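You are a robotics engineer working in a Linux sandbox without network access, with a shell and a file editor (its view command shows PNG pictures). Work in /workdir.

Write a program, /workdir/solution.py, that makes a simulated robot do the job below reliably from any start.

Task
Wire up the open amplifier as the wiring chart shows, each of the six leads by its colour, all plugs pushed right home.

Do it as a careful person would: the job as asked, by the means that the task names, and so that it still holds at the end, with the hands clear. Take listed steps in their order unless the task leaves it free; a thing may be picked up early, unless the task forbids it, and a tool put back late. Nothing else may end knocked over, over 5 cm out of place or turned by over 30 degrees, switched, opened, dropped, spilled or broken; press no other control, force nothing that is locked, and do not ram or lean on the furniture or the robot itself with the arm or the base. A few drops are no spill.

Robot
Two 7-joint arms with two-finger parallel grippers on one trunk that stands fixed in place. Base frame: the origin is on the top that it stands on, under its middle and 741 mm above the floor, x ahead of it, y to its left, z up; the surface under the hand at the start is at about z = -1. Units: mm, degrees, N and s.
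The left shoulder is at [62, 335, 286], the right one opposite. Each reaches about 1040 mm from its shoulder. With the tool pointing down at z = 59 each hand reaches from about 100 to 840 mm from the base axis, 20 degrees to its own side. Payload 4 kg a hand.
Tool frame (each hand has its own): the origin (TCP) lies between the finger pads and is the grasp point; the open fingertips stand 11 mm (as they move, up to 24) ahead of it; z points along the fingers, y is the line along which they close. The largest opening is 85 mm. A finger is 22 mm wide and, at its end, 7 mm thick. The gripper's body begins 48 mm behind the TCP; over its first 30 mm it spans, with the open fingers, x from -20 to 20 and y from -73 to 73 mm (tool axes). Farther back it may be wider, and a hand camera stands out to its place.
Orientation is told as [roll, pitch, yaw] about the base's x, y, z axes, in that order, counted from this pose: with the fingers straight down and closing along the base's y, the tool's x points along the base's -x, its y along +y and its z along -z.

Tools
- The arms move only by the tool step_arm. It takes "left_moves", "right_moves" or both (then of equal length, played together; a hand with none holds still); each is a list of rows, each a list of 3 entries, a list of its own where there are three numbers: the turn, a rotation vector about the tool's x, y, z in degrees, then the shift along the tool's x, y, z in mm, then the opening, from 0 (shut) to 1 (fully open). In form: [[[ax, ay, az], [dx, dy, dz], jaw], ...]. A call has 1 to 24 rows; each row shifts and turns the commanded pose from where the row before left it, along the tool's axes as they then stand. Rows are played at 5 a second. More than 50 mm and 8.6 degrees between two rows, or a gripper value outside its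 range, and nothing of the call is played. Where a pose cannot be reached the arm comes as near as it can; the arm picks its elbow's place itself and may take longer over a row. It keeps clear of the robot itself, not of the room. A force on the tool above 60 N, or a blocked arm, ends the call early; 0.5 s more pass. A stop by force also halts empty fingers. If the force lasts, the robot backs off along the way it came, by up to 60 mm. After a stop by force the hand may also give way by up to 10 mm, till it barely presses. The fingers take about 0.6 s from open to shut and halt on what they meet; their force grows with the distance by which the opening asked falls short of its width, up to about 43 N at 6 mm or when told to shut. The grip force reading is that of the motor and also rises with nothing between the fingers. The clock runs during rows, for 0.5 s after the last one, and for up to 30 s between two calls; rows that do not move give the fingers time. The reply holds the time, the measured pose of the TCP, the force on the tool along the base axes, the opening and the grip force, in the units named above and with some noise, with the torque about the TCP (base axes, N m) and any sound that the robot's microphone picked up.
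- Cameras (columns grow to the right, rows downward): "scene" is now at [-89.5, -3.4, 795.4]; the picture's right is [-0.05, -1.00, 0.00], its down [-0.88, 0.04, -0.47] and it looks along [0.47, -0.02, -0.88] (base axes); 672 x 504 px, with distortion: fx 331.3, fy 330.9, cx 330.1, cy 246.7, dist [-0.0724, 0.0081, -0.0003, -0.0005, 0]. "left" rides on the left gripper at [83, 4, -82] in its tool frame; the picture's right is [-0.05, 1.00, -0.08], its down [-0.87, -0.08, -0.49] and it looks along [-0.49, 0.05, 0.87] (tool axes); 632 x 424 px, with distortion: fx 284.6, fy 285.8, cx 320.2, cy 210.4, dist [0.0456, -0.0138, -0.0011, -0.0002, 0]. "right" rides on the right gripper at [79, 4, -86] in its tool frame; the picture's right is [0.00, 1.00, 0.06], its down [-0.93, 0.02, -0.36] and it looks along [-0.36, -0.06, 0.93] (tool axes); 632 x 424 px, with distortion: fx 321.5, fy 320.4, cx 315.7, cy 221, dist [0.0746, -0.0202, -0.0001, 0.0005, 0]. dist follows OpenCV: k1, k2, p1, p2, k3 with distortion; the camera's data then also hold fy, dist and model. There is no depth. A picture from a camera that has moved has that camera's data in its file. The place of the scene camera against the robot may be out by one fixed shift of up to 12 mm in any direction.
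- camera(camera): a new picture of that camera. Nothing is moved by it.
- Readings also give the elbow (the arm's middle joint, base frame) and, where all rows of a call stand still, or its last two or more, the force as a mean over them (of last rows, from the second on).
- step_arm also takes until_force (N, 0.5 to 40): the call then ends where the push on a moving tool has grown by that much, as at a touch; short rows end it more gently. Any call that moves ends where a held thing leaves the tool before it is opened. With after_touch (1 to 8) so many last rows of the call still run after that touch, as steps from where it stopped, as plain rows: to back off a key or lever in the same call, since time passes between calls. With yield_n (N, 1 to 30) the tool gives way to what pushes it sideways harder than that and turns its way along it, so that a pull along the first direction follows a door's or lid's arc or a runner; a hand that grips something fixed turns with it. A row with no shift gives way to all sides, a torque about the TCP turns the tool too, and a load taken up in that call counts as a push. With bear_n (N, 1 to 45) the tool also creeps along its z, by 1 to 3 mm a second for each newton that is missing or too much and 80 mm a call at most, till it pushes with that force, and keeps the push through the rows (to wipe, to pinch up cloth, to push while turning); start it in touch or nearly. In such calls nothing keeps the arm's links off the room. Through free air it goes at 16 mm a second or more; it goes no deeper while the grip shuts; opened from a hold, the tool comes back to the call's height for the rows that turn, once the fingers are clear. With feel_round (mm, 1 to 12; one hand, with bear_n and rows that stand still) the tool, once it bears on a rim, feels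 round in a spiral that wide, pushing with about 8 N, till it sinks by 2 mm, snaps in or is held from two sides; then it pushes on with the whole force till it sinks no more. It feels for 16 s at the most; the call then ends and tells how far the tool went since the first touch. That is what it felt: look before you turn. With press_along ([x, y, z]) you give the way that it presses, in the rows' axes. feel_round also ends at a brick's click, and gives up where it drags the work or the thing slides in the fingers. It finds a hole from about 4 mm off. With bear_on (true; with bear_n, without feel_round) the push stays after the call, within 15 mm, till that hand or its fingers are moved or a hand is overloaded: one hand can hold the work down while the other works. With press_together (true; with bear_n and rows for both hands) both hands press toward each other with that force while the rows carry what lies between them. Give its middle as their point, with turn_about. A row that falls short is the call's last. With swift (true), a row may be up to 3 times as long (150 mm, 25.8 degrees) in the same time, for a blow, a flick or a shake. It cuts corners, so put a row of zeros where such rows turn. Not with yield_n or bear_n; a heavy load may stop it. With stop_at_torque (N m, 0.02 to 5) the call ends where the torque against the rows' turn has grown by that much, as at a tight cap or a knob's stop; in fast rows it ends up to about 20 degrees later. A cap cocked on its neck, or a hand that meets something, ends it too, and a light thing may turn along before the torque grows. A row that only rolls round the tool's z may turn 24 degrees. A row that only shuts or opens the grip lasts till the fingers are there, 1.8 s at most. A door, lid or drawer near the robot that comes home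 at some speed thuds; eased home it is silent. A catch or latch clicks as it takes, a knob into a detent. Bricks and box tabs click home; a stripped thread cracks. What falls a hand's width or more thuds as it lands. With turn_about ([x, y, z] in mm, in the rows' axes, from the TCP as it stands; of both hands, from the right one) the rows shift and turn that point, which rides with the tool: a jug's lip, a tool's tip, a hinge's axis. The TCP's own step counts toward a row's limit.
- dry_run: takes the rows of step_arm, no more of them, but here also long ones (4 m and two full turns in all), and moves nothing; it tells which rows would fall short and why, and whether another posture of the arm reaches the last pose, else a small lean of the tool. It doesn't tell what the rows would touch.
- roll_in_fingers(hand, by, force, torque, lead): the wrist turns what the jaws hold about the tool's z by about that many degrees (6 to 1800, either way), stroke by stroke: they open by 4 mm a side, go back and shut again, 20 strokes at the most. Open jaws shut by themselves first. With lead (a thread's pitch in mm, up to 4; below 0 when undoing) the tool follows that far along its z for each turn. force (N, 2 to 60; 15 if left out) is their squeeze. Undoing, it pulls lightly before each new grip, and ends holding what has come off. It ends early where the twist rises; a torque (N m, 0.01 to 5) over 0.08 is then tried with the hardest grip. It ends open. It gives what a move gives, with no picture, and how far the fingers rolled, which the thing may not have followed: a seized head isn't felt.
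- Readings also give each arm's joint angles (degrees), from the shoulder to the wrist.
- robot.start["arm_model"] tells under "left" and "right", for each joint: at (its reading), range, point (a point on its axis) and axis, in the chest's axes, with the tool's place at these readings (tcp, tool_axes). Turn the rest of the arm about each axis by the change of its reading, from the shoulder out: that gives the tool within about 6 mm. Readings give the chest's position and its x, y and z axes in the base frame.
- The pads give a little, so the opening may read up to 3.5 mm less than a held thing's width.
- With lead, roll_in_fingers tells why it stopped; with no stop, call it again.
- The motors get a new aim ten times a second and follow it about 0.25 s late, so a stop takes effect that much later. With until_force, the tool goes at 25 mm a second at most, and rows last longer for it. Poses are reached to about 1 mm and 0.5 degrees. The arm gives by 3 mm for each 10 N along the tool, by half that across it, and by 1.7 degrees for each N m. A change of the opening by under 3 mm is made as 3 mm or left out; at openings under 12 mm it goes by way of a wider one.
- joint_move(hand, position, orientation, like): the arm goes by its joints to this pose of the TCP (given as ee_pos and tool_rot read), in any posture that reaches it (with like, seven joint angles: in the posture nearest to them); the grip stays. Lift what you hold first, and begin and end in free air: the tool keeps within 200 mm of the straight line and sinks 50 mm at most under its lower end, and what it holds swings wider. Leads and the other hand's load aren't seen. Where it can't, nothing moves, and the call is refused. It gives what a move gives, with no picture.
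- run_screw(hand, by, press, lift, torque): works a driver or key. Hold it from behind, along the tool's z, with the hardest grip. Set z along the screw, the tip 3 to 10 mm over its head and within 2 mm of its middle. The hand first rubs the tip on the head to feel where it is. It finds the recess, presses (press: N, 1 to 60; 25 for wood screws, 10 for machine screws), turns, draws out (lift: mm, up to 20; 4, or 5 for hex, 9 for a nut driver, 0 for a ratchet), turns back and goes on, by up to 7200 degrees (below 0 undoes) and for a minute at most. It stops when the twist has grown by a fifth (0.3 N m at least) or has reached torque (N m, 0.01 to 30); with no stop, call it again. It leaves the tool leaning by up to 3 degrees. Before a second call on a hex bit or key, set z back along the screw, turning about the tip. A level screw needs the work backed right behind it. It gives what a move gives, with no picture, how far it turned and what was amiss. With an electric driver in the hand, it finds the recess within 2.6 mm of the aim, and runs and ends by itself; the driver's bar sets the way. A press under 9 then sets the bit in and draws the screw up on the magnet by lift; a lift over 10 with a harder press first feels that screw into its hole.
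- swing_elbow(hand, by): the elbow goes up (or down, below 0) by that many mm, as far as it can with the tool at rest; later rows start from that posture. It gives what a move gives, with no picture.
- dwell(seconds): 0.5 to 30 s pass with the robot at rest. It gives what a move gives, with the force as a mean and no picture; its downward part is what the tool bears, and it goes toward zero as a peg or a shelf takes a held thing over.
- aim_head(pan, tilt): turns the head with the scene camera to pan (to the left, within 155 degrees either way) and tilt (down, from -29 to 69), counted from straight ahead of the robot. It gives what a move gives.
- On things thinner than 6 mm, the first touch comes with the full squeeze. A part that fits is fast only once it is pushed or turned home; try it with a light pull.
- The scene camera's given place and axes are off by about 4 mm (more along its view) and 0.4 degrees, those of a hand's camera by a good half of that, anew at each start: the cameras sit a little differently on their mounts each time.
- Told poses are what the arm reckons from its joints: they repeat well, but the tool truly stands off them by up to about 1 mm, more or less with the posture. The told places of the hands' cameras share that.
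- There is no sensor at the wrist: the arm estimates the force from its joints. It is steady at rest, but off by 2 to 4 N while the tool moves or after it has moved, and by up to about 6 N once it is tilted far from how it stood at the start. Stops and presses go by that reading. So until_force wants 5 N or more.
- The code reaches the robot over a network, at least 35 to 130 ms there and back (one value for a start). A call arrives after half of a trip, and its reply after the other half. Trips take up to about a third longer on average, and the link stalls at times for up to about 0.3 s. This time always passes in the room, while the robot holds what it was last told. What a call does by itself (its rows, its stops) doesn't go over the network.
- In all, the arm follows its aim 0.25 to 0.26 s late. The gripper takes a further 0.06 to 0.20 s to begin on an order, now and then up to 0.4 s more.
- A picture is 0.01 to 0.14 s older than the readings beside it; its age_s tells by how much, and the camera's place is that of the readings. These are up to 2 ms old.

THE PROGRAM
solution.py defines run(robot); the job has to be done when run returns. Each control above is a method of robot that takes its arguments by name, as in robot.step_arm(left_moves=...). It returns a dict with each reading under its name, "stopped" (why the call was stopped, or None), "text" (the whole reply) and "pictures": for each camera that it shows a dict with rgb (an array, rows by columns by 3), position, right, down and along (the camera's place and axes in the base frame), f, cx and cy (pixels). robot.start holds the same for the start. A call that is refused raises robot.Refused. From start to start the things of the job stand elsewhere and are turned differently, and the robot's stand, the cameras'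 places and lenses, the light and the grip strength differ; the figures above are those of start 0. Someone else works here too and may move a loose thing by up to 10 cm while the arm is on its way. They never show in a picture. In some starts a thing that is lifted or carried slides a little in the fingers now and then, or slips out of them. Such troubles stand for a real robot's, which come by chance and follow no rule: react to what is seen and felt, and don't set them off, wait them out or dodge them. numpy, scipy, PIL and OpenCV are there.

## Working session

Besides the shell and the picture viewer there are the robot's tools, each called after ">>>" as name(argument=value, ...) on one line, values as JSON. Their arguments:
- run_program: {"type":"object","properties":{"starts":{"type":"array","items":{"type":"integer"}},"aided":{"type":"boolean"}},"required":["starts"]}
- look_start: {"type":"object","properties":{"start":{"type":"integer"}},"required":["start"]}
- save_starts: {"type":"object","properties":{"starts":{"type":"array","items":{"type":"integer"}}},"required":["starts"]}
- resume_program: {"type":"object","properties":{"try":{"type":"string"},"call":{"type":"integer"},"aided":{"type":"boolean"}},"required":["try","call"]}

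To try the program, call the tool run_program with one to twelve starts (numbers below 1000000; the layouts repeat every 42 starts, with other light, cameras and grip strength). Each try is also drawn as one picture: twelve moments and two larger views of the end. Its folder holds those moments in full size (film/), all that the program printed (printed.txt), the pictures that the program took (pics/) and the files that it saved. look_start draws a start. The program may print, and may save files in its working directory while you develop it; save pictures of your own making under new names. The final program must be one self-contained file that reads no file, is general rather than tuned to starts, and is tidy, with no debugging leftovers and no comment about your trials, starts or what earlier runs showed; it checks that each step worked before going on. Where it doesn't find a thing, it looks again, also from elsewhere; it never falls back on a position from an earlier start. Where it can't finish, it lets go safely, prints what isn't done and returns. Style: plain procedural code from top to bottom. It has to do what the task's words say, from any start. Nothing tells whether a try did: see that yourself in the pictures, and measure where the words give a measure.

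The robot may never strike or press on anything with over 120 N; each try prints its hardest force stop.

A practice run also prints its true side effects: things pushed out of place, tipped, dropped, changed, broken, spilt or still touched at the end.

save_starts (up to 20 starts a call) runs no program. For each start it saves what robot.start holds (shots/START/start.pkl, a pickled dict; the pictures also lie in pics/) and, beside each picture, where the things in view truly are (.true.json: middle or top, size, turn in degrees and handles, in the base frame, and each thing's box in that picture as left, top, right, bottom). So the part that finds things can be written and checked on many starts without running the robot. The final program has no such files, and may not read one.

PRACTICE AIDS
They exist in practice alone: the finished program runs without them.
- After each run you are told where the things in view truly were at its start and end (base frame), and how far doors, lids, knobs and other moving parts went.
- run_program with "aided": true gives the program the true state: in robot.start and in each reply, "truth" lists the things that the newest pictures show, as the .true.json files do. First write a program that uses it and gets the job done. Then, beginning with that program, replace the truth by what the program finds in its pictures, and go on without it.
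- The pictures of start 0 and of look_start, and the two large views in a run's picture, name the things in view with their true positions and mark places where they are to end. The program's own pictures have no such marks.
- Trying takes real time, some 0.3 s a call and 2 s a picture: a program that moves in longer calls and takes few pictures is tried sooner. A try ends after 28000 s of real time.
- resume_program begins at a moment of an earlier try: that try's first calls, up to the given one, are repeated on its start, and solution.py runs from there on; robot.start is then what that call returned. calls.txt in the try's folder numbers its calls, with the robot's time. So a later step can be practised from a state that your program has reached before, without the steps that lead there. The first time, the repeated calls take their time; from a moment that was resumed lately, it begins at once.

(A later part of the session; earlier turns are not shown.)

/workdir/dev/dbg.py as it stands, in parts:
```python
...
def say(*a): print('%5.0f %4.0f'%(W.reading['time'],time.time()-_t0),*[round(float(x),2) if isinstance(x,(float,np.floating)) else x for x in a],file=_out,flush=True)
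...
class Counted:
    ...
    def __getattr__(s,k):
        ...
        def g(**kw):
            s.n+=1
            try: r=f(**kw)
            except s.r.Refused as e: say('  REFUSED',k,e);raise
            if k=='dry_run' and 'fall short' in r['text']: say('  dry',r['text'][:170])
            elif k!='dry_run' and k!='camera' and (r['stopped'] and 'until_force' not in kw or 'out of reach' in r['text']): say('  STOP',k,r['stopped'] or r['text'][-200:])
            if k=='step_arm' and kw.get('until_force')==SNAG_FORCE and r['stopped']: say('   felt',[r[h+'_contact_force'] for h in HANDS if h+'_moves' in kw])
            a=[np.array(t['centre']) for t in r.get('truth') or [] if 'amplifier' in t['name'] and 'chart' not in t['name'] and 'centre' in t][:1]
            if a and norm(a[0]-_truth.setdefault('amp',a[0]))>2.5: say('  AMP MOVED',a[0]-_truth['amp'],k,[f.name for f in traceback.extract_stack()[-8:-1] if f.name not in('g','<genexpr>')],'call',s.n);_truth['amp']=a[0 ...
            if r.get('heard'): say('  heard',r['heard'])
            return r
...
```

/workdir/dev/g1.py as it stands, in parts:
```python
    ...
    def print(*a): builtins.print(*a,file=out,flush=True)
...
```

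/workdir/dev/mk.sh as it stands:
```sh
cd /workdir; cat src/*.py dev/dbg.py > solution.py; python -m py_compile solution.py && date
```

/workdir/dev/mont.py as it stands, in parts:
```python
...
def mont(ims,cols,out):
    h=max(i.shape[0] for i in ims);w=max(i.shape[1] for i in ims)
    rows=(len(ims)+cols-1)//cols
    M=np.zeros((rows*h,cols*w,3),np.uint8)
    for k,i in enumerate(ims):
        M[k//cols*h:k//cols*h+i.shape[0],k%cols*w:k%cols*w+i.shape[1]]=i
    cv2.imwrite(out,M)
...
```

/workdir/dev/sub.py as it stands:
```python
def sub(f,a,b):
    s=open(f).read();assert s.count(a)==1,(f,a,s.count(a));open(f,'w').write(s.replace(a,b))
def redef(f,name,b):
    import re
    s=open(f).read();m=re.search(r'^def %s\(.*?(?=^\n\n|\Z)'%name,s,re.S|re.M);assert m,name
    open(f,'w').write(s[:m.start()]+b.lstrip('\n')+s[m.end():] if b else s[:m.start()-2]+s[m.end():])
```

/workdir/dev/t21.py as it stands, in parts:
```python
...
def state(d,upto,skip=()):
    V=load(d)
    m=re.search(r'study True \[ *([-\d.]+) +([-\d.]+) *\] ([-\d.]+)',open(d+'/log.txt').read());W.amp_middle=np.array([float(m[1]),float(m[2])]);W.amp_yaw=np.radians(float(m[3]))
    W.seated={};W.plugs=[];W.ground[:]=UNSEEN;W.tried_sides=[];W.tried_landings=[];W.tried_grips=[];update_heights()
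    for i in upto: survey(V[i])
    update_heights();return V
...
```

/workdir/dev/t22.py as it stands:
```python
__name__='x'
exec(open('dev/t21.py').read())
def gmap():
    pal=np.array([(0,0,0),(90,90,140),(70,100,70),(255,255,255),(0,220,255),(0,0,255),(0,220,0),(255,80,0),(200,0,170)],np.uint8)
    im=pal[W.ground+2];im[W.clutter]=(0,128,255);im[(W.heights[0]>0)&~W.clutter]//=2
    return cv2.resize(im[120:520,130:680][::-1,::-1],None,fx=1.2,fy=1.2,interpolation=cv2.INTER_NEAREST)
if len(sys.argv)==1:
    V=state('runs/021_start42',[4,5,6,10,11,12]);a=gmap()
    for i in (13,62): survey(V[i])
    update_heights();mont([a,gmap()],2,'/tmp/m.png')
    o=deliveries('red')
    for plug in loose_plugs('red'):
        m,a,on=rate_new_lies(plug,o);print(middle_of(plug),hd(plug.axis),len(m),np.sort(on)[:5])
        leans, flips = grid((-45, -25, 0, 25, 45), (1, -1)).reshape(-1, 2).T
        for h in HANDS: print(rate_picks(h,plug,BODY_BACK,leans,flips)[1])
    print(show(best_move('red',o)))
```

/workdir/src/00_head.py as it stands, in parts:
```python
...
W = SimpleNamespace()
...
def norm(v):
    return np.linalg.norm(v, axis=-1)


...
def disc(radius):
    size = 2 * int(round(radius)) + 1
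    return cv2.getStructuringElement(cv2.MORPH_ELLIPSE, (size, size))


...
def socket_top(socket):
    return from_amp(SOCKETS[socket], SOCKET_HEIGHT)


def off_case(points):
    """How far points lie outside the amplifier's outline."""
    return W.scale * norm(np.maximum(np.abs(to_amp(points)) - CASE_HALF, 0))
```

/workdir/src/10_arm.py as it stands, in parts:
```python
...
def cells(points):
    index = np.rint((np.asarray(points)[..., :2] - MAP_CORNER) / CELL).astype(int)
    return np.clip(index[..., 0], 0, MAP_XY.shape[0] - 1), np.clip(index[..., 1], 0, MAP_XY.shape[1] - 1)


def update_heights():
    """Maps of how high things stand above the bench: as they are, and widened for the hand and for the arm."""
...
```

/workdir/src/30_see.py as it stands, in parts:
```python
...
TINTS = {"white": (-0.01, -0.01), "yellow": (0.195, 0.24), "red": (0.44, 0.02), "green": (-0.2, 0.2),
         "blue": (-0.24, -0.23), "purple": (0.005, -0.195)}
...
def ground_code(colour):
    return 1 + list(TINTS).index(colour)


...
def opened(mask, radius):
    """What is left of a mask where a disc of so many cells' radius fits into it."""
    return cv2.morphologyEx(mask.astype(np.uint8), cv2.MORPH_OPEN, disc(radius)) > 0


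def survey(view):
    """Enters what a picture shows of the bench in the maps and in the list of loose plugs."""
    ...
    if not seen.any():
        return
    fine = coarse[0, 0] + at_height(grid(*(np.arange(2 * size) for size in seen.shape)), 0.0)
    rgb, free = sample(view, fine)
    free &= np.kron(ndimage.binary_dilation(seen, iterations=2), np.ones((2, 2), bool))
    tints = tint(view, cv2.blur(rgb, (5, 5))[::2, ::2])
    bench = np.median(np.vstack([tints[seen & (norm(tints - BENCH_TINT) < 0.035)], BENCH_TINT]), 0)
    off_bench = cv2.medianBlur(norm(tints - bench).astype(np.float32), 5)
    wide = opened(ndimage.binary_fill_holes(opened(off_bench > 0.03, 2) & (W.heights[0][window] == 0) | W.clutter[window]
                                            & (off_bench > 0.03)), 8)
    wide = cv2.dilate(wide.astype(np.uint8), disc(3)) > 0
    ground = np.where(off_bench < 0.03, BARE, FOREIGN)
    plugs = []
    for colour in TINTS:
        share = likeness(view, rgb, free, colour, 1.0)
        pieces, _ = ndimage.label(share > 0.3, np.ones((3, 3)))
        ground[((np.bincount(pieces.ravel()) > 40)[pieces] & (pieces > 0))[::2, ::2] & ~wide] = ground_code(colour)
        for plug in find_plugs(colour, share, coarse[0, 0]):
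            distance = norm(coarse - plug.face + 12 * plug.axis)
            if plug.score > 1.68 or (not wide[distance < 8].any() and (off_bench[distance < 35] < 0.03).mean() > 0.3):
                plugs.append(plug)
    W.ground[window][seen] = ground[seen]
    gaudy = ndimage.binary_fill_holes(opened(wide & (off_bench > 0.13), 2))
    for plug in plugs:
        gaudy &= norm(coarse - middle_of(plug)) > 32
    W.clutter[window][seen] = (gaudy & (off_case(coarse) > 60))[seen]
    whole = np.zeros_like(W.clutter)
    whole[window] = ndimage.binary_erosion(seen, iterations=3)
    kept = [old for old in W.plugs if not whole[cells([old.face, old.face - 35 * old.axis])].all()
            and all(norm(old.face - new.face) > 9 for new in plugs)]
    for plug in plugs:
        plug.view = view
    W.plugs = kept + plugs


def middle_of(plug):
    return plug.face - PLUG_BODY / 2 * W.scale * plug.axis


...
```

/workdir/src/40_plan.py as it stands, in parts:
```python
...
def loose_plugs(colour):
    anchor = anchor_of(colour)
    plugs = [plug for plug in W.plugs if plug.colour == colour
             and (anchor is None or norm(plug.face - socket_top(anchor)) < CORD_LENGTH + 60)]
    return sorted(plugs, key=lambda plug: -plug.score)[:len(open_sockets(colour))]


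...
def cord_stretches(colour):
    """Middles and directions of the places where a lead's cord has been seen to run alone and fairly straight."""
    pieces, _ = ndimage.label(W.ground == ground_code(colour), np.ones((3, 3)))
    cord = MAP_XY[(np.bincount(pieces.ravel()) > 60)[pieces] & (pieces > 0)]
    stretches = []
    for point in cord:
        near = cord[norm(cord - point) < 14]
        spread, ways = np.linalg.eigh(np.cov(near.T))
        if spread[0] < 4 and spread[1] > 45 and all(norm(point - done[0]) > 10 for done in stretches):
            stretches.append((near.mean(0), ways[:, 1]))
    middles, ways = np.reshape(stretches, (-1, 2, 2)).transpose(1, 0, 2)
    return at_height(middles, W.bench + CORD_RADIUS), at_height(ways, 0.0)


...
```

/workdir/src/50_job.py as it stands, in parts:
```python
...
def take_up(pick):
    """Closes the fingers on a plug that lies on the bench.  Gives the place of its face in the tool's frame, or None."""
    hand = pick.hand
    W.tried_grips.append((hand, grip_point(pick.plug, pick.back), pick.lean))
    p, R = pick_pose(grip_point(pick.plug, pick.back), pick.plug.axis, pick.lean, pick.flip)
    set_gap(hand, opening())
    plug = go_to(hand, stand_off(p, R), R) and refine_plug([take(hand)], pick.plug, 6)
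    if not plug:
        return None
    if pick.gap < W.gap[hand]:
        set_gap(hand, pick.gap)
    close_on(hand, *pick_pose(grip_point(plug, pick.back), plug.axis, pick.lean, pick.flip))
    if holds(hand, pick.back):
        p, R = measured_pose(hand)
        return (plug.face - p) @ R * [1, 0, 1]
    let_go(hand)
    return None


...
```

View /tmp/m.png

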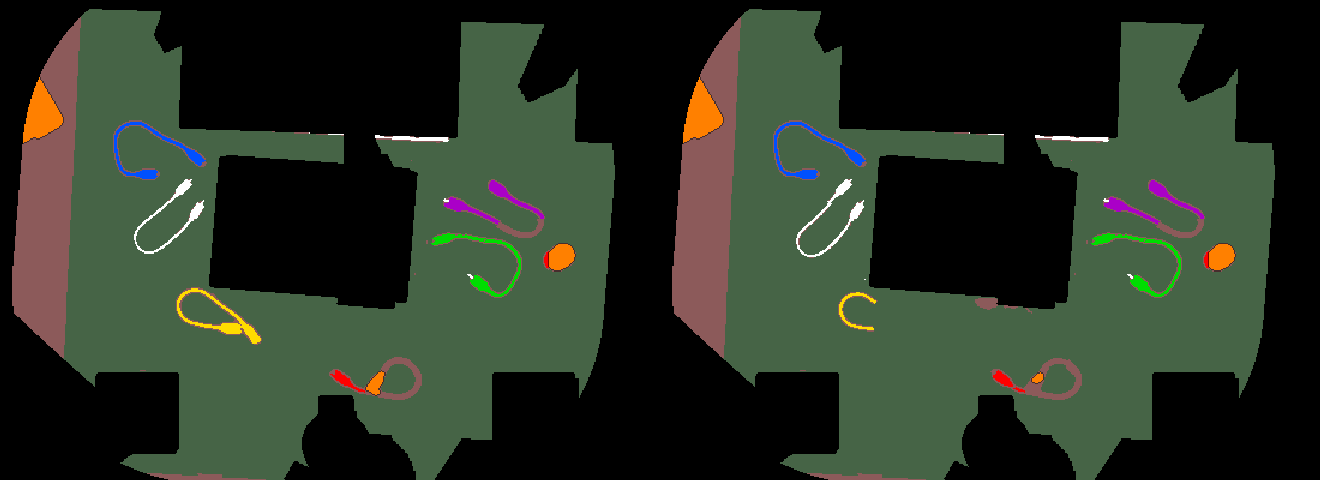

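```bash
cd /workdir && python - <<'E'
exec(open('dev/sub.py').read())
f='src/30_see.py'
sub(f,'''    wide = cv2.dilate(wide.astype(np.uint8), disc(3)) > 0
''','''    things, _ = ndimage.label(wide)
    mere_loop = np.bincount(things.ravel(), off_bench.ravel() < 0.02) > 0.25 * np.bincount(things.ravel())
    wide = cv2.dilate((wide & ~mere_loop[things]).astype(np.uint8), disc(3)) > 0
''')
sub(f,'''    wide = opened(ndimage.binary_fill_holes(opened(off_bench > 0.03, 2) & (W.heights[0][window] == 0) | W.clutter[window]
                                            & (off_bench > 0.03)), 8)
''','''    unknown = ((W.heights[0][window] == 0) | W.clutter[window]) & free[::2, ::2]
    wide = opened(ndimage.binary_fill_holes(opened(off_bench > 0.03, 2) & unknown), 8)
''')
sub('src/40_plan.py','''ndimage.label(W.ground == ground_code(colour), np.ones((3, 3)))''','''ndimage.label((W.ground == ground_code(colour)) & (W.heights[1] == 0), np.ones((3, 3)))''')
E
cat > dev/t23.py <<'E'
exec(open('dev/t22.py').read())
ims=[]
for d in sys.argv[1:]:
    V=state(d,[]);t=float(re.search(r'(\d+) +\d+ study',open(d+'/log.txt').read())[1])
    n=[i for i,v in enumerate(V) if v.reading['time']<=t+.5];r=[i for i in n if V[i].camera=='right'][-3:]+n[-3:]
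    for i in r: survey(V[i])
    update_heights();im=gmap()
    for c in TINTS:
        for p in loose_plugs(c):
            i,j=cells(middle_of(p));cv2.circle(im,(int((679-j)*1.2),int((519-i)*1.2)),12,(255,255,0),1)
    ims.append(cv2.resize(im,None,fx=.66,fy=.66,interpolation=cv2.INTER_AREA));print(d[-2:],[[round(float(p.score),2) for p in loose_plugs(c)] for c in TINTS])
mont(ims,3,'/tmp/m.png')
E
python dev/t23.py runs/021*
```

```text
42 [[1.8, 1.79], [1.75, 1.4], [1.76, 1.65], [1.77, 1.68], [1.8, 1.8], [1.63, 1.2]]
43 [[1.57, 1.51], [1.79, 1.76], [1.79, 1.78], [1.8, 1.79], [1.8, 1.8], [1.8, 1.5]]
44 [[1.7, 1.67], [1.8, 1.8], [1.8, 1.8], [1.8, 1.72], [1.8, 1.77], [1.7, 1.43]]
45 [[1.8, 1.71], [1.75, 1.73], [1.8, 1.8], [1.66, 1.54], [1.8, 1.8], [1.8, 1.46]]
46 [[1.78, 1.76], [1.79, 1.72], [1.73, 1.61], [1.76, 1.7], [1.8, 1.78], [1.77, 1.45]]
47 [[1.8, 1.79], [1.55, 1.42], [1.8, 1.8], [1.73, 1.65], [1.8, 1.76], [1.71, 1.46]]
48 [[1.79, 1.77], [1.79, 1.39], [1.79, 1.65], [1.78, 1.77], [1.8, 1.77], [1.57, 1.3]]
49 [[1.64, 1.63], [1.55, 1.42], [1.79, 1.79], [1.8, 1.8], [1.8, 1.8], [1.8, 1.79]]
50 [[1.76, 1.71], [1.79, 1.79], [1.8, 1.8], [1.79, 1.78], [1.8, 1.8], [1.78, 1.71]]
51 [[1.8, 1.79], [1.79, 1.78], [1.8, 1.76], [1.72, 1.64], [1.79, 1.79], [1.49, 1.44]]
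52 [[1.8, 1.79], [1.62, 1.5], [1.69, 1.5], [1.79, 1.6], [1.79, 1.76], [1.64, 1.42]]
53 [[1.78, 1.69], [1.79, 1.77], [1.8, 1.76], [1.61, 1.21], [1.79, 1.78], [1.73, 1.57]]
```

View /tmp/m.png

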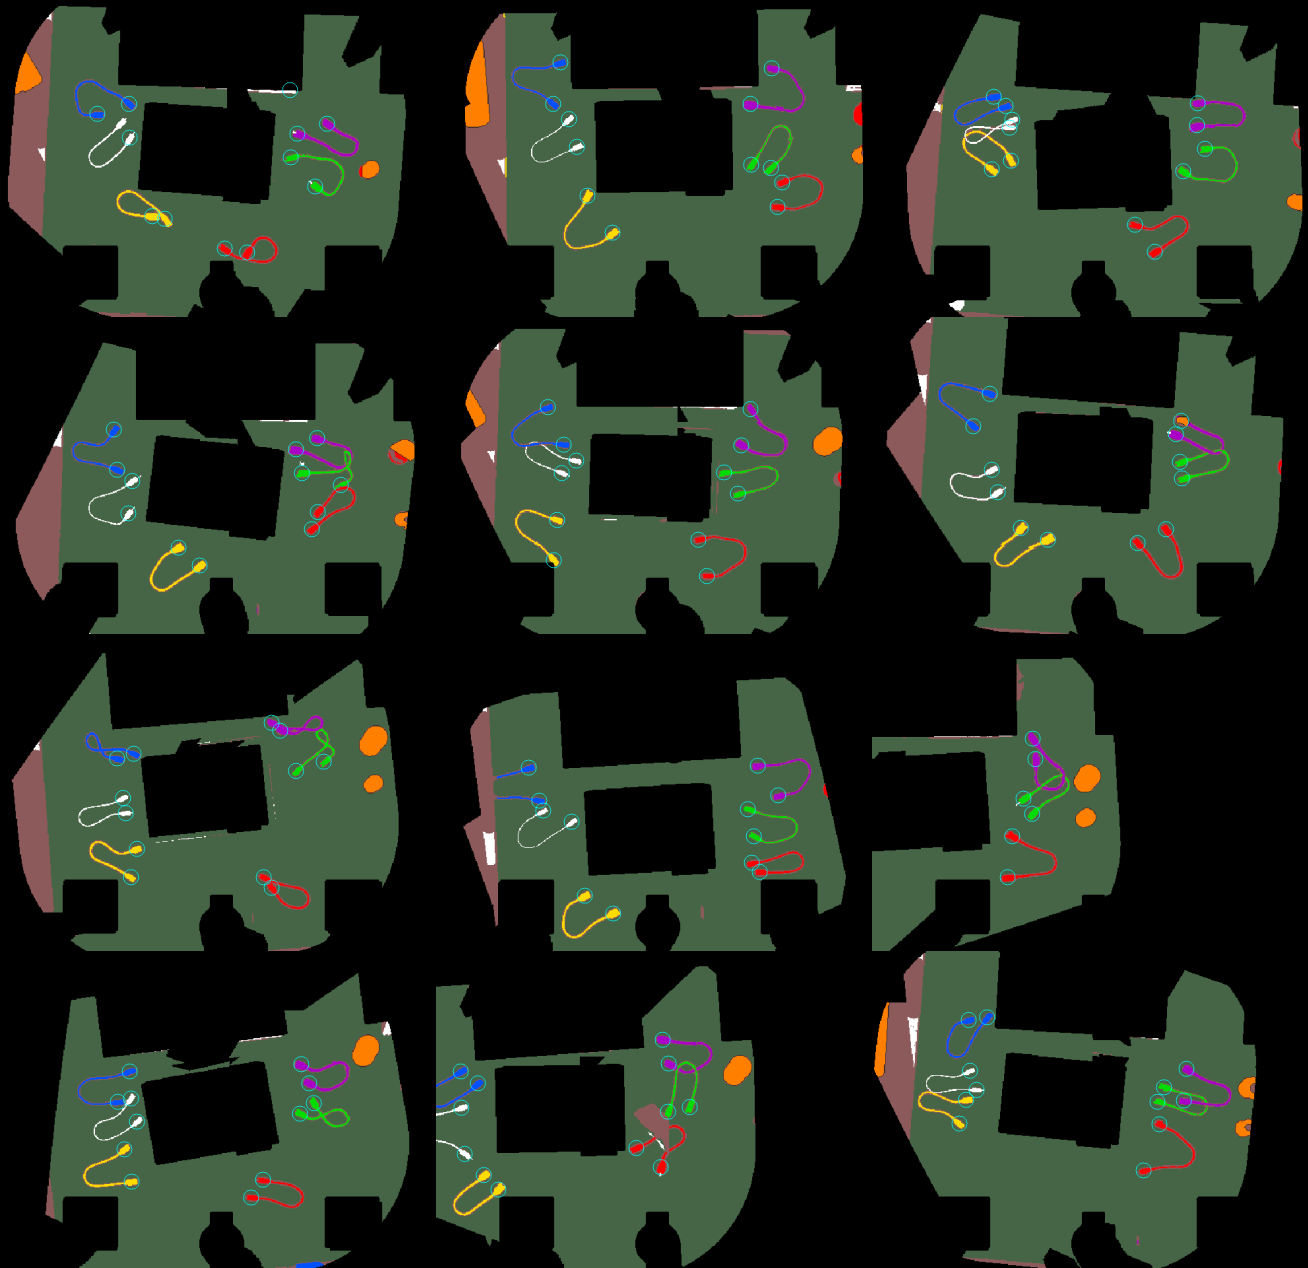

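```bash
cd /workdir && python - <<'E'
exec(open('dev/sub.py').read())
f='src/30_see.py'
sub(f,'''            if plug.score > 1.68 or (not wide[distance < 8].any() and (off_bench[distance < 35] < 0.03).mean() > 0.3):
                plugs.append(plug)
    W.ground[window][seen] = ground[seen]
    gaudy = ndimage.binary_fill_holes(opened(wide & (off_bench > 0.13), 2))
    for plug in plugs:
        gaudy &= norm(coarse - middle_of(plug)) > 32
    W.clutter[window][seen] = (gaudy & (off_case(coarse) > 60))[seen]
''','''            alone = not wide[distance < 8].any() and (off_bench[distance < 35] < 0.03).mean() > 0.3
            if (alone or plug.score > 1.68) and (colour != "white" or seen[distance < 7].all()):
                plug.view = view
                plugs.append(plug)
    W.ground[window][seen] = ground[seen]
''')
sub(f,'''    for plug in plugs:
        plug.view = view
    W.plugs = kept + plugs
''','''    W.plugs = kept + plugs
    gaudy = ndimage.binary_fill_holes(opened(wide & (off_bench > 0.13), 2))
    for plug in W.plugs:
        gaudy &= norm(coarse - middle_of(plug)) > 32
    W.clutter[window][seen] = (gaudy & (off_case(coarse) > 60))[seen]
''')
sub('src/50_job.py','''    if not plug:
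        return None
''','''    if not plug:
        W.plugs = [plug for plug in W.plugs if plug is not pick.plug]
        W.last_seen[pick.plug.colour] = middle_of(pick.plug)
        return None
''')
sub('dev/dbg.py',"""            a=[np.array(t['centre']) for t in r.get('truth') or [] if 'amplifier' in t['name'] and 'chart' not in t['name'] and 'centre' in t][:1]
            if a and norm(a[0]-_truth.setdefault('amp',a[0]))>2.5: say('  AMP MOVED',a[0]-_truth['amp'],k,[f.name for f in traceback.extract_stack()[-8:-1] if f.name not in('g','<genexpr>')],'call',s.n);_truth['amp']=a[0]
""","""            for so in list(getattr(W,'seated',[]))[:1]:
                a=[np.array(t['centre']) for t in r.get('truth') or [] if t['name']==W.seated[so]+' plug' and t.get('tilt',90)<15]
                if len(a)==sum(c==W.seated[so] for c in W.seated.values()):
                    if _truth.get('so')!=so: _truth.update(so=so,amp=min(a,key=lambda x:norm(x-socket_top(so))))
                    a=min(a,key=lambda x:norm(x-_truth['amp']))
                    if norm(a-_truth['amp'])>3.2: say('  AMP MOVED',a-_truth['amp'],k,[f.name for f in traceback.extract_stack()[-9:-2] if f.name not in('g','<genexpr>')],'call',s.n);_truth['amp']=a
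""")
E
python dev/t23.py runs/021_start42 runs/021_start47; sh dev/mk.sh
```

```text
42 [[1.79, 1.79], [1.75, 1.4], [1.76, 1.65], [1.77, 1.68], [1.8, 1.8], [1.63, 1.2]]
47 [[1.8, 1.79], [1.55, 1.42], [1.8, 1.8], [1.73, 1.65], [1.8, 1.76], [1.71, 1.46]]
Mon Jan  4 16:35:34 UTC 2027
```

>>> run_program(starts=[84,92], aided=true)

```text
start 84: the program ran to its end; ended at 1668 s after 1014 calls; force stops 0; side effects: none; picture: runs/025_start84/film.png
truly, at the start (base frame, mm): yellow lead middle [219.0, 217.0, 2.0]; yellow plug middle [190.0, 173.0, 5.0], turned 163.0 degrees; yellow plug middle [180.0, 138.0, 5.0], turned -49.0 degrees; red lead middle [103.0, -96.0, 1.0]; red plug middle [110.0, -8.0, 5.0], turned 142.0 degrees; red plug middle [99.0, -64.0, 5.0], turned -132.0 degrees; white lead middle [355.0, 295.0, 2.0]; white plug middle [391.0, 230.0, 5.0], turned 87.0 degrees; white plug middle [429.0, 251.0, 5.0], turned -138.0 degrees; green lead middle [308.0, -272.0, 2.0]; green plug middle [271.0, -236.0, 5.0], turned -37.0 degrees; green plug middle [341.0, -173.0, 5.0], turned 20.0 degrees; blue lead middle [500.0, 327.0, 2.0]; blue plug middle [448.0, 311.0, 5.0], turned -180.0 degrees; blue plug middle [476.0, 232.0, 5.0], turned 138.0 degrees; purple lead middle [379.0, -297.0, 2.0]
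truly, at the end (base frame, mm): yellow lead middle [368.0, 111.0, 78.0]; yellow plug middle [387.0, 62.0, 56.0], turned -77.0 degrees; yellow plug middle [392.0, 123.0, 56.0], turned -143.0 degrees; red lead middle [337.0, 8.0, 79.0]; red plug middle [383.0, 11.0, 56.0], turned -87.0 degrees; red plug middle [324.0, -6.0, 56.0], turned 103.0 degrees; white lead middle [274.0, 114.0, 89.0]; white plug middle [305.0, 166.0, 53.0], turned -171.0 degrees; white plug middle [299.0, 101.0, 53.0], turned -17.0 degrees; green lead middle [301.0, 51.0, 79.0]; green plug middle [296.0, 54.0, 53.0], turned 14.0 degrees; green plug middle [279.0, -3.0, 53.0], turned -61.0 degrees; blue lead middle [336.0, -47.0, 128.0]; blue plug middle [287.0, -47.0, 56.0], turned 166.0 degrees; blue plug middle [378.0, -49.0, 56.0], turned -29.0 degrees; purple lead middle [330.0, -99.0, 70.0]

start 92: the program crashed; ended at 1376 s after 1060 calls; force stops 0; side effects: wa red b is still touched; wa red lead is still touched; picture: runs/025_start92/film.png
truly, at the start (base frame, mm): yellow lead middle [78.0, 662.0, 0.0]; yellow plug middle [58.0, 590.0, 4.0], turned 15.0 degrees; yellow plug middle [132.0, 589.0, 4.0], turned -147.0 degrees; red lead middle [165.0, 137.0, 0.0]; red plug middle [124.0, 215.0, 4.0], turned -175.0 degrees; red plug middle [229.0, 204.0, 4.0], turned -29.0 degrees; white lead middle [346.0, 768.0, 0.0]; white plug middle [299.0, 720.0, 4.0], turned -24.0 degrees; white plug middle [322.0, 679.0, 4.0], turned 156.0 degrees; green lead middle [349.0, 102.0, 1.0]; green plug middle [283.0, 154.0, 4.0], turned 55.0 degrees; green plug middle [322.0, 176.0, 4.0], turned 23.0 degrees; blue lead middle [453.0, 781.0, 0.0]; blue plug middle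 [416.0, 750.0, 4.0], turned -173.0 degrees; blue plug middle [444.0, 681.0, 4.0], turned 152.0 degrees; purple lead middle [390.0, 110.0, 2.0]
truly, at the end (base frame, mm): yellow lead middle [367.0, 514.0, 80.0]; yellow plug middle [338.0, 534.0, 57.0], turned 135.0 degrees; yellow plug middle [342.0, 470.0, 57.0], turned -5.0 degrees; red lead middle [282.0, 395.0, 52.0]; red plug middle [296.0, 418.0, 33.0], turned -86.0 degrees; red plug middle [287.0, 389.0, 58.0], turned 139.0 degrees; white lead middle [346.0, 768.0, 0.0]; white plug middle [299.0, 720.0, 4.0], turned -24.0 degrees; white plug middle [322.0, 679.0, 4.0], turned 156.0 degrees; green lead middle [349.0, 102.0, 1.0]; green plug middle [283.0, 154.0, 4.0], turned 55.0 degrees; green plug middle [322.0, 176.0, 4.0], turned 23.0 degrees; blue lead middle [453.0, 781.0, 0.0]; blue plug middle [416.0, 750.0, 4.0], turned -173.0 degrees; blue plug middle [444.0, 681.0, 4.0], turned 152.0 degrees; purple lead middle [390.0, 110.0, 2.0]
Traceback (most recent call last):
  File "solution.py", line 1920, in run
    try: _run(Counted(robot));say('END',W.seated)
         ~~~~^^^^^^^^^^^^^^^^
  File "solution.py", line 1817, in run
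    wire_lead(colour)
    ~~~~~~~~~^^^^^^^^
  File "solution.py", line 1747, in wire_lead
    replug(colour, step)
    ~~~~~~^^^^^^^^^^^^^^
  File "solution.py", line 1652, in replug
    return deliver(hand, colour, face, option)
  File "solution.py", line 1619, in deliver
    way_back = [(measured_pose(hand)[0] + 24 * UP, option.R)] * arrived + option.poses[:max(passed - 1, 1)][::-1]
               ~~~~~~~~~~~~~~~~~~~~~~~~~~~~~~~~~~~~~~~~~~~~~~~^~~~~~~~~
TypeError: can't multiply sequence by non-int of type 'numpy.bool'
```

```bash
cd /workdir; cat > dev/flow.sh <<'E'
grep -v "refine\|sight\|touch\|probe\b\|bear\|heard snap\|take_standing True\|pull_out True\|heard pop$\|  pick \|  move None" runs/$1/log.txt | awk -v a=$2 -v b=$3 '$1>=a && $1<=b' | cut -c1-6,12- | sed -e 's/np.float64//g; s/\.0\b//g; s/  */ /g; s/array//g; s/ err .*call/ call/; s/ back [0-9.]* gap.* tip z/ tip/; s/\. / /g; s/\.\]/]/g;s/, /,/g' | cut -c1-${4:-150}
E
sh dev/flow.sh 025_start84 0 2000 130
```

```text
 85 study True [356.5 38.4] -4.53 -0.51 1.032 [([ 1.8,1.4,-0.1]),([ 1.2,-2.8,-0.4])] {'white': 2,'yellow': 2,'red': 2,'green': 2,'
 106 find yellow pick #14 ['[181 139 6] h-140 t0 s1.79','[190 174 6] h-92 t0 s1.69'] [([190,173,5],90),([180,138,5],90)]
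 125 take_up [ 9.9 0 32.3] tip -0.06 ([180,139,5],90) call 42
 125 route sock 7 side -149 way (96,247) [ 71 45 -0 127 133 44 8] 5.8 rank 0/5
 187 GAP #18 0 ([392,123,56],1) 11.27
 187 PUSH 7 True right probes 1 shoulder 0 lean 40 tip -0.06 call 69
 209 find yellow pick #21 ['[380 309 9] h106 t14 s1.80'] [([378,309,8],74),([392,123,56],1)]
 222 take_up [ 9.1 0 32.1] tip 5.46 ([378,309,8],74) call 89
 222 route sock 8 side -50 way False [ 22 55 -0 89 -52 68 -37] 0 rank 0/12
 267 GAP #25 0.4 ([388,61,56],3) 12.31
 267 PUSH 8 True right probes 1 shoulder 0 lean 40 tip 5.46 call 128
 309 find red pick #30 ['[109 -8 6] h53 t0 s1.80','[ 99 -63 6] h146 t0 s1.65'] [([110,-8,5],90),([99,-64,5],91)]
 326 take_up [ 3.5 -0 35.1] tip 1.34 ([99,-63,5],91) call 153
 326 route sock 4 side -69 way (156,247) [58 58 0 67 7 90 10] 2.6 rank 0/13
 412 GAP #34 5.6 ([323,-5,60],7) 14.33
 429 GAP #35 1.2 ([324,-5,56],4) 10.33
 429 PUSH 4 True left probes 1 shoulder 1 lean 55 tip 1.34 call 229
 458 find red pick #39 ['[194 78 10] h-173 t21 s1.80'] [([194,77,9],69),([324,-6,56],4)]
 478 take_up [ 6.7 -0 32.9] tip 7.67 ([193,77,9],69) call 253
 478 route sock 9 side -69 way False [ 16 45 0 112 -66 51 -30] 0.9 rank 0/7
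 512 GAP #43 0 ([383,10,56],1) 11.62
 512 PUSH 9 True right probes 1 shoulder 0 lean 45 tip 7.67 call 280
 541 find green pick #46 ['[ 268 -239 6] h53 t0 s1.80','[ 341 -176 6] h102 t0 s1.80'] [([271,-236,5],90),([341,-173,5],90)]
 557 take_up [ 7.8 0 33.3] tip 0.3 ([340,-173,5],90) call 300
 557 route sock 3 side 110 way (-120,247) [76 56 -0 80 23 84 23] 6.5 rank 0/10
 640 GAP #50 5 ([279,-4,58],4) 13.36
 657 GAP #51 0.2 ([279,-3,53],1) 8.36
 657 PUSH 3 True right probes 1 shoulder 1 lean 45 tip 0.3 call 378
 678 find green pick #54 ['[ 232 -155 9] h-176 t12 s1.80'] [([229,-155,7],77),([279,-3,53],1)]
 689 take_up [ 9.7 0 31.7] tip 5.98 ([229,-155,7],77) call 398
 689 route sock 2 side 160 way False [ 77 57 -24 100 67 83 17] 1.4 rank 0/3
 724 GAP #58 0.2 ([295,53,53],1) 8.42
 724 PUSH 2 True right probes 1 shoulder 0 lean 35 tip 5.98 call 428
 755 find blue pick #61 ['[447 313 6] h-89 t0 s1.80','[475 232 6] h-130 t0 s1.80'] [([448,311,5],90),([476,232,5],90)]
 780 take_up [ 3.4 -0 34.8] tip 1.32 ([448,311,5],90) call 449
 780 route sock 5 side 170 way (-84,185) [ 84 36 -0 126 79 34 33] 6.8 rank 0/14
 860 GAP #65 -0.4 ([287,-47,56],2) 10.23
 860 PUSH 5 True left probes 1 shoulder 0 lean 55 tip 1.32 call 478
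 882 find blue pick #68 ['[ 314 -214 6] h-114 t0 s1.80'] [([287,-47,56],2),([315,-215,5],90)]
 912 take_up [10.4 0 31.9] tip 1.24 ([314,-215,5],90) call 500
 912 route sock 10 side -59 way False [ 6 53 -0 104 -54 67 -22] 0 rank 0/6
 941 GAP #72 0 ([379,-50,56],1) 11.97
 941 PUSH 10 True right probes 1 shoulder 0 lean 35 tip 1.24 call 524
 964 INSPECT #74 set() [ 0.5 -0.3]
 980 find white pick #76 ['[389 231 6] h-33 t0 s1.79','[428 254 6] h-44 t0 s1.77'] [([391,230,5],90),([429,252,5],90)]
 1005 take_up [11.8 0 31.4] tip 0.13 ([391,230,5],90) call 550
 1005 route sock 0 side -170 way (48,247) [ 77 55 -25 106 91 73 25] 8.2 rank 0/3
 1093 GAP #80 0.6 ([306,167,57],3) 12.32
 1110 GAP #81 -0.6 ([305,166,53],0) 8.32
 1110 PUSH 0 True right probes 1 shoulder 1 lean 35 tip 0.13 call 636
 1144 find white pick #85 ['[426 255 10] h61 t18 s1.80'] [([305,166,53],0),([427,257,8],70)]
 1158 take_up [ 9 0 31.6] tip 8.11 ([426,257,8],70) call 661
 1158 route sock 1 side 170 way False [ 78 57 -24 100 74 80 21] 4.3 rank 0/3
 1194 GAP #89 0.2 ([299,101,53],1) 8.44
 1194 PUSH 1 True right probes 1 shoulder 0 lean 35 tip 8.11 call 691
 1228 find purple pick #93 ['[ 400 -199 6] h70 t0 s1.80','[ 425 -270 6] h56 t0 s1.80'] []
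 1254 take_up [ 4.3 0 34.5] tip 0.42 None call 715
 1254 route sock 11 side -30 way (-131,247) [ 16 47 -0 95 -27 67 -29] 6.9 rank 0/27
 1309 GAP #97 0 None None
 1309 PUSH 11 True right probes 1 shoulder 0 lean 55 tip 0.42 call 742
 1343 find purple pick #101 ['[ 255 -192 6] h-142 t0 s1.80'] [([375,-94,56],1)]
 1369 take_up [ 9.8 0 31.4] tip 1.15 ([254,-193,5],90) call 768
 1369 route sock 6 side -160 way False [ 80 59 -23 92 66 85 22] 3.6 rank 0/2
 1424 GAP #105 5.2 None None
 1480 GAP #106 -0.8 ([375,-94,56],1) 11.34
 1487 PUSH 6 False left probes 1 shoulder 1 lean 35 tip 1.15 call 896
 1541 find purple pick #110 ['[ 250 -193 11] h-128 t27 s1.80'] []
 1569 take_up [ 4.4 0 33.9] tip 9.7 ([375,-94,56],0) call 927
 1569 route sock 6 side -109 way False [76 63 -0 59 21 93 28] 1.9 rank 0/4
 1624 GAP #114 4 ([375,-94,56],1) 9.85
 1641 GAP #115 0.4 ([375,-94,56],1) 9.85
 1641 PUSH 6 True left probes 1 shoulder 1 lean 50 tip 9.7 call 1005
 1668 END {7: 'yellow',8: 'yellow',4: 'red',9: 'red',3: 'green',2: 'green',5: 'blue',10: 'blue',0: 'white',1: 'white',11: 'purple'
```

```bash
cd /workdir && sh dev/flow.sh 025_start92 0 2000 120 | grep -v take_up; grep -B3 "bear.*False" runs/025_start84/log.txt | grep -v sight | cut -c1-6,12- | cut -c1-900
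```

```text
 42 no view right [ 90.7 351 30.4]
 82 study True [312.7 440.7] 3.67 -1.54 1.080 [([0.7,2.3,2.6]),([-0.6,0.1,0 ])] {'white': 2,'yellow': 2,'red': 2,'green'
 95 move ('left','[131 589 5] h-55 t0 s1.80','back 12 lean 25 flip -1 cost 22.2',([235.1,706.1,25.7]))
 95 find yellow pick #14 ['[ 57 591 5] h-83 t0 s1.80','[131 589 5] h-55 t0 s1.80'] [([58,590,4],90),([132,589,4],90)]
 119 route sock 8 side 10 way (180,259) [-20 50 0 90 6 80 6] 16.3 rank 0/22
 171 GAP #18 -0.2 ([342,470,57],1) 10.69
 171 PUSH 8 True left probes 1 shoulder 0 lean 50 tip 0.43 call 67
 192 find yellow pick #21 ['[154 490 12] h-172 t37 s1.79'] [([154,490,12],53),([342,470,57],1)]
 204 route sock 7 side 180 way False [-48 24 0 136 -49 15 -85] 7.5 rank 0/4
 204 AMP MOVED [-15 64 64] step_arm ['wire_lead','plug_in','deliver','feel_along','follow'] call 90
 233 GAP #25 0 ([338,534,57],0) 10.99
 233 PUSH 7 True left probes 1 shoulder 0 lean 75 tip 8.1 call 114
 233 AMP MOVED [ 11 0 -64] step_arm ['run','run','wire_lead','plug_in','deliver','let_go','set_gap'] call 115
 258 find red pick #28 ['[228 203 5] h58 t0 s1.80','[123 214 5] h96 t0 s1.80'] [([124,215,4],90),([229,204,4],90)]
 290 route sock 4 side -50 way (156,194) [ 55 67 0 54 -53 59 -76] 10.8 rank 0/15
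 380 GAP #32 5.6 ([285,392,61],7) 14.84
 408 GAP #33 0.6 ([286,390,57],3) 10.84
 408 PUSH 4 True right probes 1 shoulder 1 lean 45 tip 0.15 call 243
 439 move ('left','[141 491 5] h128 t0 s1.80','back 12 lean -45 flip -1 cost 13.8',([121.8,485.6,24.5]))
 439 find red move #37 ['[141 491 5] h128 t0 s1.80'] [([142,492,4],90),([286,390,57],3)]
 494 move ('right','[134 474 5] h132 t0 s1.78','back 12 lean 25 flip 1 cost 13',([171.9,231.7,30.6]))
 494 find red move #41 ['[134 474 5] h132 t0 s1.78'] [([133,475,4],90),([286,390,57],2)]
 559 find red pick #45 ['[172 237 11] h-153 t28 s1.80'] [([173,236,9],61),([286,390,57],1)]
 572 route sock 9 side -59 way False [ 53 69 -0 48 -52 55 -85] 0.9 rank 0/5
 642 GAP #49 5.4 ([344,419,61],10) 14.88
 663 STOP step_arm stopped in row 1 (right hand): the arm was blocked; the commanded pose is now the measured one
 679 GAP #50 7.2 ([342,420,61],17) 14.88
 685 PUSH 9 False right probes 1 shoulder 1 lean 45 tip 11.19 call 443
 726 find red pick #54 ['[166 249 8] h-173 t13 s1.80'] [([166,249,7],77),([287,389,57],1)]
 753 route sock 9 side -50 way False [ 11 43 -0 110 27 63 19] 1.3 rank 0/13
 805 GAP #58 6 ([343,419,61],10) 14.85
 857 GAP #59 4.6 ([343,420,61],15) 14.85
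 864 PUSH 9 False left probes 1 shoulder 1 lean 50 tip 6.39 call 591
 918 find red pick #62 ['[176 252 10] h-151 t22 s1.80'] [([177,251,8],68),([286,389,57],0)]
 930 route sock 9 side -59 way False [ 53 69 -0 48 -52 55 -85] 2.9 rank 0/6
 1000 GAP #66 4.8 ([344,418,61],8) 15.03
 1020 STOP step_arm stopped in row 1 (right hand): the arm was blocked (hand on something outside); the commanded pose i
 1037 STOP step_arm stopped in row 1 (right hand): the arm was blocked (hand on something outside); the commanded pose i
 1056 STOP step_arm stopped in row 1 (right hand): the arm was blocked (hand on something outside); the commanded pose i
 1073 STOP step_arm stopped in row 1 (right hand): the arm was blocked (hand on something outside); the commanded pose i
 1094 STOP step_arm stopped in row 1 (right hand): the arm was blocked; the commanded pose is now the measured one
 1096 STOP step_arm stopped in row 1 (right hand): the held thing left the tool; the commanded pose is now the measured 
 1097 GAP #67 5.8 ([343,420,61],13) 15.03
 1104 PUSH 9 False right probes 1 shoulder 1 lean 45 tip 8.71 call 818
 1143 find red pick #71 ['[172 269 10] h173 t21 s1.80'] [([172,269,8],69),([286,390,57],0)]
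 1155 route sock 9 side -90 way False [ 61 58 -0 76 -76 21 -83] 4.3 rank 0/6
 1229 GAP #75 4.8 ([345,418,61],6) 15.3
 1248 STOP step_arm stopped in row 1 (right hand): the arm was blocked; the commanded pose is now the measured one
 1265 STOP step_arm stopped in row 1 (right hand): the arm was blocked; the commanded pose is now the measured one
 1284 STOP step_arm stopped in row 1 (right hand): the arm was blocked; the commanded pose is now the measured one
 1301 STOP step_arm stopped in row 1 (right hand): the arm was blocked; the commanded pose is now the measured one
 1302 STOP step_arm stopped in row 1 (right hand): the held thing left the tool; the commanded pose is now the measured 
 1310 GAP #76 8.8 ([344,427,62],30) 16.3
 1314 take_standing False 0
 1314 PUSH 9 False right probes 1 shoulder 1 lean 45 tip 9.21 call 1029
 1327 no view right [344.6 415.7 5.4]
 1327 no view left [344.6 415.7 5.4]
 1327 no view right [344.6 415.7 5.4]
 1327 no view left [344.6 415.7 5.4]
 1327 no view right [ 91.2 350.8 5.4]
 1327 no view left [ 91.2 350.8 5.4]
 1345 PULL ('right',4,(45),(26.180631755825488))
 1345 find red pull #79 [] [([308,413,36],76),([286,390,57],1)]
 1364 route sock 4 side -50 way (-108,259) [ 55 67 0 54 -53 59 -76] 12 rank 0/12
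 1366 felt [[1.8,4.8,-2.3]]
 1367 felt [[1.2,1.1,-1.5]]
 1369 felt [[2,0.8,-0.4]]
 1370 felt [[1.9,0.6,0]]
 1371 felt [[1.1,0.5,0.1]]
 1372 felt [[2,-0.6,1]]
 1373 felt [[3.1,0,0.6]]
 1374 felt [[2.2,0.7,0.8]]
 1376 SNAG ['replug','deliver'] 1 35 [2.2 0.7 0.8] [289.3 372.9 77.9] stopped in row 1 (right hand): the force on the to
  373     touch 16 [-0.2  5.3  8.1] 9.7 ([319.0, -9.0, 65.0], 1)
  376     probe [-0.8 -0.1  6.3] 7.3 ([324.0, -7.0, 64.0], 0)
  412     bear 15.5 False [-3.5 -0.1  1.6] 1.5 ([323.0, -5.0, 60.0], 7) | -0.7,5.7,6,0 -0.6,5.7,7,0 -0.8,4.5,9,0 -0.8,4.5,10,0 -0.8,3.7,13,0 -0.6,3.6,14,1 -0.0,3.3,16,2 -0.0,3.3,6,2 -0.1,3.4,4,2 -0.0,3.3,2,2 0.8,3.1,4,4 1.0,3.1,8,4 1.3,3.0,10,5 1.3,2.7,12,5 1.4,2.6,13,6 2.0,2.9,17,7 2.1,2.6,4,6 0.7,2.8,2,3 -0.8,3.0,2,0 -1.0,3.0,6,0 -1.4,2.8,9,1 -1.6,2.8,11,1 -2.2,2.4,12,3 -2.4,2.5,14,3 -2.3,2.1,17,3 -2.3,2.1,6,3 -2.2,2.4,5,2 0.7,2.2,4,4 0.7,2.2,6,4 0.8,2.2,8,4 0.8,2.2,11,4 1.3,2.0,13,5 2.0,1.6,15,7 2.0,1.6,17,7 1.7,1.8,4,6 -0.2,1.9,1,2 -1.7,2.0,4,2 -2.3,1.9,6,4 -2.8,1.8,8,5 -3.0,1.8,13,5 -3.4,1.6,15,6 -3.5,1.6,17,6 -3.5,1.6,1,6 -3.5,1.6,0,7
--
  600     touch 16 [ 0.2  5.7 13.4] 4.6 ([284.0, -1.0, 68.0], 1)
  603     probe [-0.6 -0.1 10.4] 1.9 ([279.0, -3.0, 65.0], 1)
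  640     bear 15.5 False [-1.4 -0.2  3.3] 0.8 ([279.0, -4.0, 58.0], 4) | -0.4,9.6,5,1 -0.3,9.4,5,0 -0.2,8.6,7,0 -0.3,6.6,6,0 -0.3,5.7,6,0 -0.2,5.4,8,1 -0.1,4.7,10,1 -0.1,4.5,11,1 -0.0,4.0,13,1 -0.1,3.5,15,1 -0.0,3.5,16,1 -0.1,3.5,5,1 0.2,3.5,3,1 0.3,3.5,3,1 0.4,3.5,5,2 0.6,3.7,10,2 0.7,3.6,12,2 1.4,3.3,14,4 1.5,3.3,16,4 1.4,3.4,5,3 1.2,3.4,2,2 0.7,3.4,3,1 -0.8,3.4,5,2 -0.9,3.4,7,2 -1.1,3.4,10,2 -1.5,3.2,15,3 -1.6,3.2,15,3 -1.6,3.2,17,3 -1.6,3.3,5,3 -1.5,3.2,5,3 0.1,3.1,3,1 1.0,3.2,5,3 1.1,3.2,8,3 1.1,3.2,10,3 1.2,3.2,12,3 1.2,3.1,16,4 1.2,3.1,3,3 1.2,3.5,4,3 -1.0,3.3,3,3 -1.4,3.2,5,4 -1.4,3.2,7,4 -1.4,3.2,9,4 -1.4,3.2,14,4 -1.5,3.2,16,4 -1.4,3.2,0,4 -1.4,3.3,1,4
--
 1048     touch 16 [ 0.   5.5 13. ] 3.4 ([304.0, 172.0, 68.0], 1)
 1051     probe [-0.1  0.  10.2] -0.7 ([305.0, 166.0, 65.0], 1)
 1093     bear 15.5 False [-1.8  0.3  1.8] -2.6 ([306.0, 167.0, 57.0], 3) | -0.1,9.3,3,0 -0.0,9.2,3,0 0.0,8.3,5,0 -0.1,6.0,4,0 -0.1,5.5,4,0 -0.3,4.9,6,0 -0.1,4.8,7,1 -0.0,4.3,9,1 0.1,4.1,11,1 -0.0,3.5,12,1 -0.1,3.0,14,1 0.1,3.2,15,1 0.0,2.8,16,1 0.5,2.7,6,2 0.7,2.8,4,2 1.0,2.7,3,3 1.2,2.6,5,3 1.2,2.6,6,3 1.1,2.7,10,3 1.0,2.6,12,3 1.1,2.7,13,3 1.0,2.6,15,3 0.9,2.7,16,3 1.1,2.6,9,3 1.3,2.5,4,3 1.2,2.6,5,3 1.0,2.6,8,3 -0.7,2.5,10,1 -0.8,2.4,12,1 -1.2,2.3,13,2 -1.3,2.3,15,2 -1.5,2.2,17,3 -1.4,2.2,5,2 0.6,2.3,2,2 1.0,2.3,2,3 0.9,2.3,5,3 0.9,2.3,7,3 0.7,2.2,8,3 0.6,2.3,10,3 0.7,2.3,13,3 0.6,2.2,14,3 0.7,2.3,17,3 0.8,2.2,8,3 0.9,2.1,7,3 0.7,2.2,5,3 -0.4,2.0,7,0 -1.3,1.9,9,2 -1.7,1.9,11,3 -1.8,1.8,14,3 -1.8,1.9,15,3 -1.8,1.8,3,3 -1.8,1.8,-1,3
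--
 1386     touch 16 [0.7 4.9 9.4] 5.7 None
 1389     probe [ 0.1 -0.1  7.9] 5.6 None
 1424     bear 15.5 False [-3.5 -0.6  2.4] 1.4 None | 0.3,7.1,5,None 0.4,7.1,6,None -0.1,6.7,6,None -0.2,5.6,9,None -0.2,5.2,11,None 0.3,5.0,12,None 0.2,4.6,14,None 0.1,4.2,16,None 0.7,4.2,5,None 0.7,4.2,4,None 0.8,4.1,4,None 1.0,4.1,7,None 1.1,4.1,9,None 1.8,4.0,11,None 1.9,4.0,13,None 2.0,3.8,17,None 2.1,3.8,4,None 2.0,3.9,5,None 2.0,3.8,3,None 0.4,3.6,5,None -0.2,3.6,8,None -1.4,3.4,11,None -1.7,3.4,13,None -1.9,3.3,15,None -1.8,3.3,4,None -0.5,3.5,1,None 0.2,3.6,2,None 0.8,3.6,4,None 2.3,3.5,9,None 2.4,3.5,11,None 2.7,3.3,13,None 3.1,3.1,15,None 3.1,3.0,7,None 2.9,3.0,5,None 0.3,3.1,3,None -1.5,3.4,6,None -2.3,3.1,8,None -2.8,2.9,11,None -2.9,2.9,12,None -3.3,2.6,14,None -3.5,2.5,16,None -3.4,2.5,1,None -3.5,2.4,0,None
 1424     GAP #105 5.2 None None
 1432     touch 14 [-9.2 -0.9 25.3] 8.1 ([375.0, -94.0, 56.0], 1)
 1480     bear 40.0 False [-5.3  0.  23. ] 4.8 ([375.0, -94.0, 56.0], 1) | -9.3,25.3,8,1 -9.3,25.3,13,1 -9.6,25.2,19,1 -9.8,25.1,22,1 -9.7,25.0,26,1 -9.2,24.8,30,1 -9.3,24.7,34,1 -9.3,24.7,38,1 -9.2,24.6,42,1 -7.0,24.4,18,1 -6.7,24.4,4,1 -6.6,24.4,4,1 -6.6,24.4,8,1 -6.8,24.4,13,1 -6.9,24.3,17,1 -7.4,24.4,23,1 -7.4,24.4,27,1 -7.6,24.3,30,1 -8.0,24.2,34,1 -8.1,23.9,38,1 -8.1,23.9,41,1 -8.0,23.9,18,1 -7.7,23.6,4,1 -7.7,23.6,4,1 -7.7,23.6,8,1 -7.7,23.6,12,1 -7.8,23.6,19,1 -7.8,23.6,22,1 -7.9,23.6,26,1 -7.9,23.6,30,1 -8.0,23.6,36,1 -8.0,23.7,40,1 -7.6,23.6,16,1 -6.9,23.8,5,1 -6.8,23.9,3,1 -6.3,23.9,8,1 -6.3,24.0,12,1 -6.2,24.0,16,1 -6.2,23.9,22,1 -6.2,23.8,25,1 -5.9,23.0,28,1 -5.9,22.9,31,1 -5.8,22.8,37,1 -5.9,22.8,39,1 -5.9,22.8,41,1 -5.7,22.7,21,1 -5.6,23.0,4,1 -5.6,23.0,4,1 -5.6,23.0,9,1 -5.6,23.0,13,1 -5.7,23.0,17,1 -5.7,23.0,21,1 -5.8,23.0,27,1 -5.8,22.9,30,1 -5.9,23.1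,35,1 -5.9,23.0,39,
--
 1583     touch 16 [-0.1  4.7  7.8] 12.7 ([375.0, -94.0, 56.0], 0)
 1586     probe [0.  0.3 6.3] 8.8 ([375.0, -94.0, 56.0], 0)
 1624     bear 15.5 False [-2.6  0.2  0.4] 3.4 ([375.0, -94.0, 56.0], 1) | 0.0,6.2,7,0 0.0,6.3,11,0 0.1,6.3,13,0 0.1,6.3,15,0 0.1,6.3,17,0 0.1,6.3,6,0 1.0,6.4,3,0 1.9,6.3,3,0 2.0,6.3,4,0 2.2,6.4,8,0 2.3,6.4,10,0 2.3,6.3,12,0 2.8,3.4,9,0 2.9,3.3,11,0 2.9,3.1,13,0 2.9,2.3,13,0 2.9,2.3,15,0 2.8,1.7,16,0 2.3,1.7,6,0 0.3,1.9,4,0 0.3,1.9,4,0 -0.2,1.8,6,0 -0.6,1.9,7,0 -0.6,1.8,9,0 -1.0,1.7,11,0 -1.0,1.7,13,0 -1.1,1.3,16,0 -1.1,1.2,5,0 -0.9,1.2,5,0 0.2,1.1,3,0 1.3,1.2,4,0 1.9,0.8,6,0 2.7,0.9,8,0 2.7,0.9,10,0 2.8,0.9,13,0 2.8,1.0,15,0 3.0,0.9,17,0 3.1,0.9,5,1 2.6,1.0,2,1 1.1,1.3,4,1 -1.3,0.7,8,1 -1.4,0.6,11,1 -1.8,0.5,13,1 -2.3,0.6,15,1 -2.6,0.4,17,1 -2.6,0.4,2,1 -2.6,0.4,0,1
```

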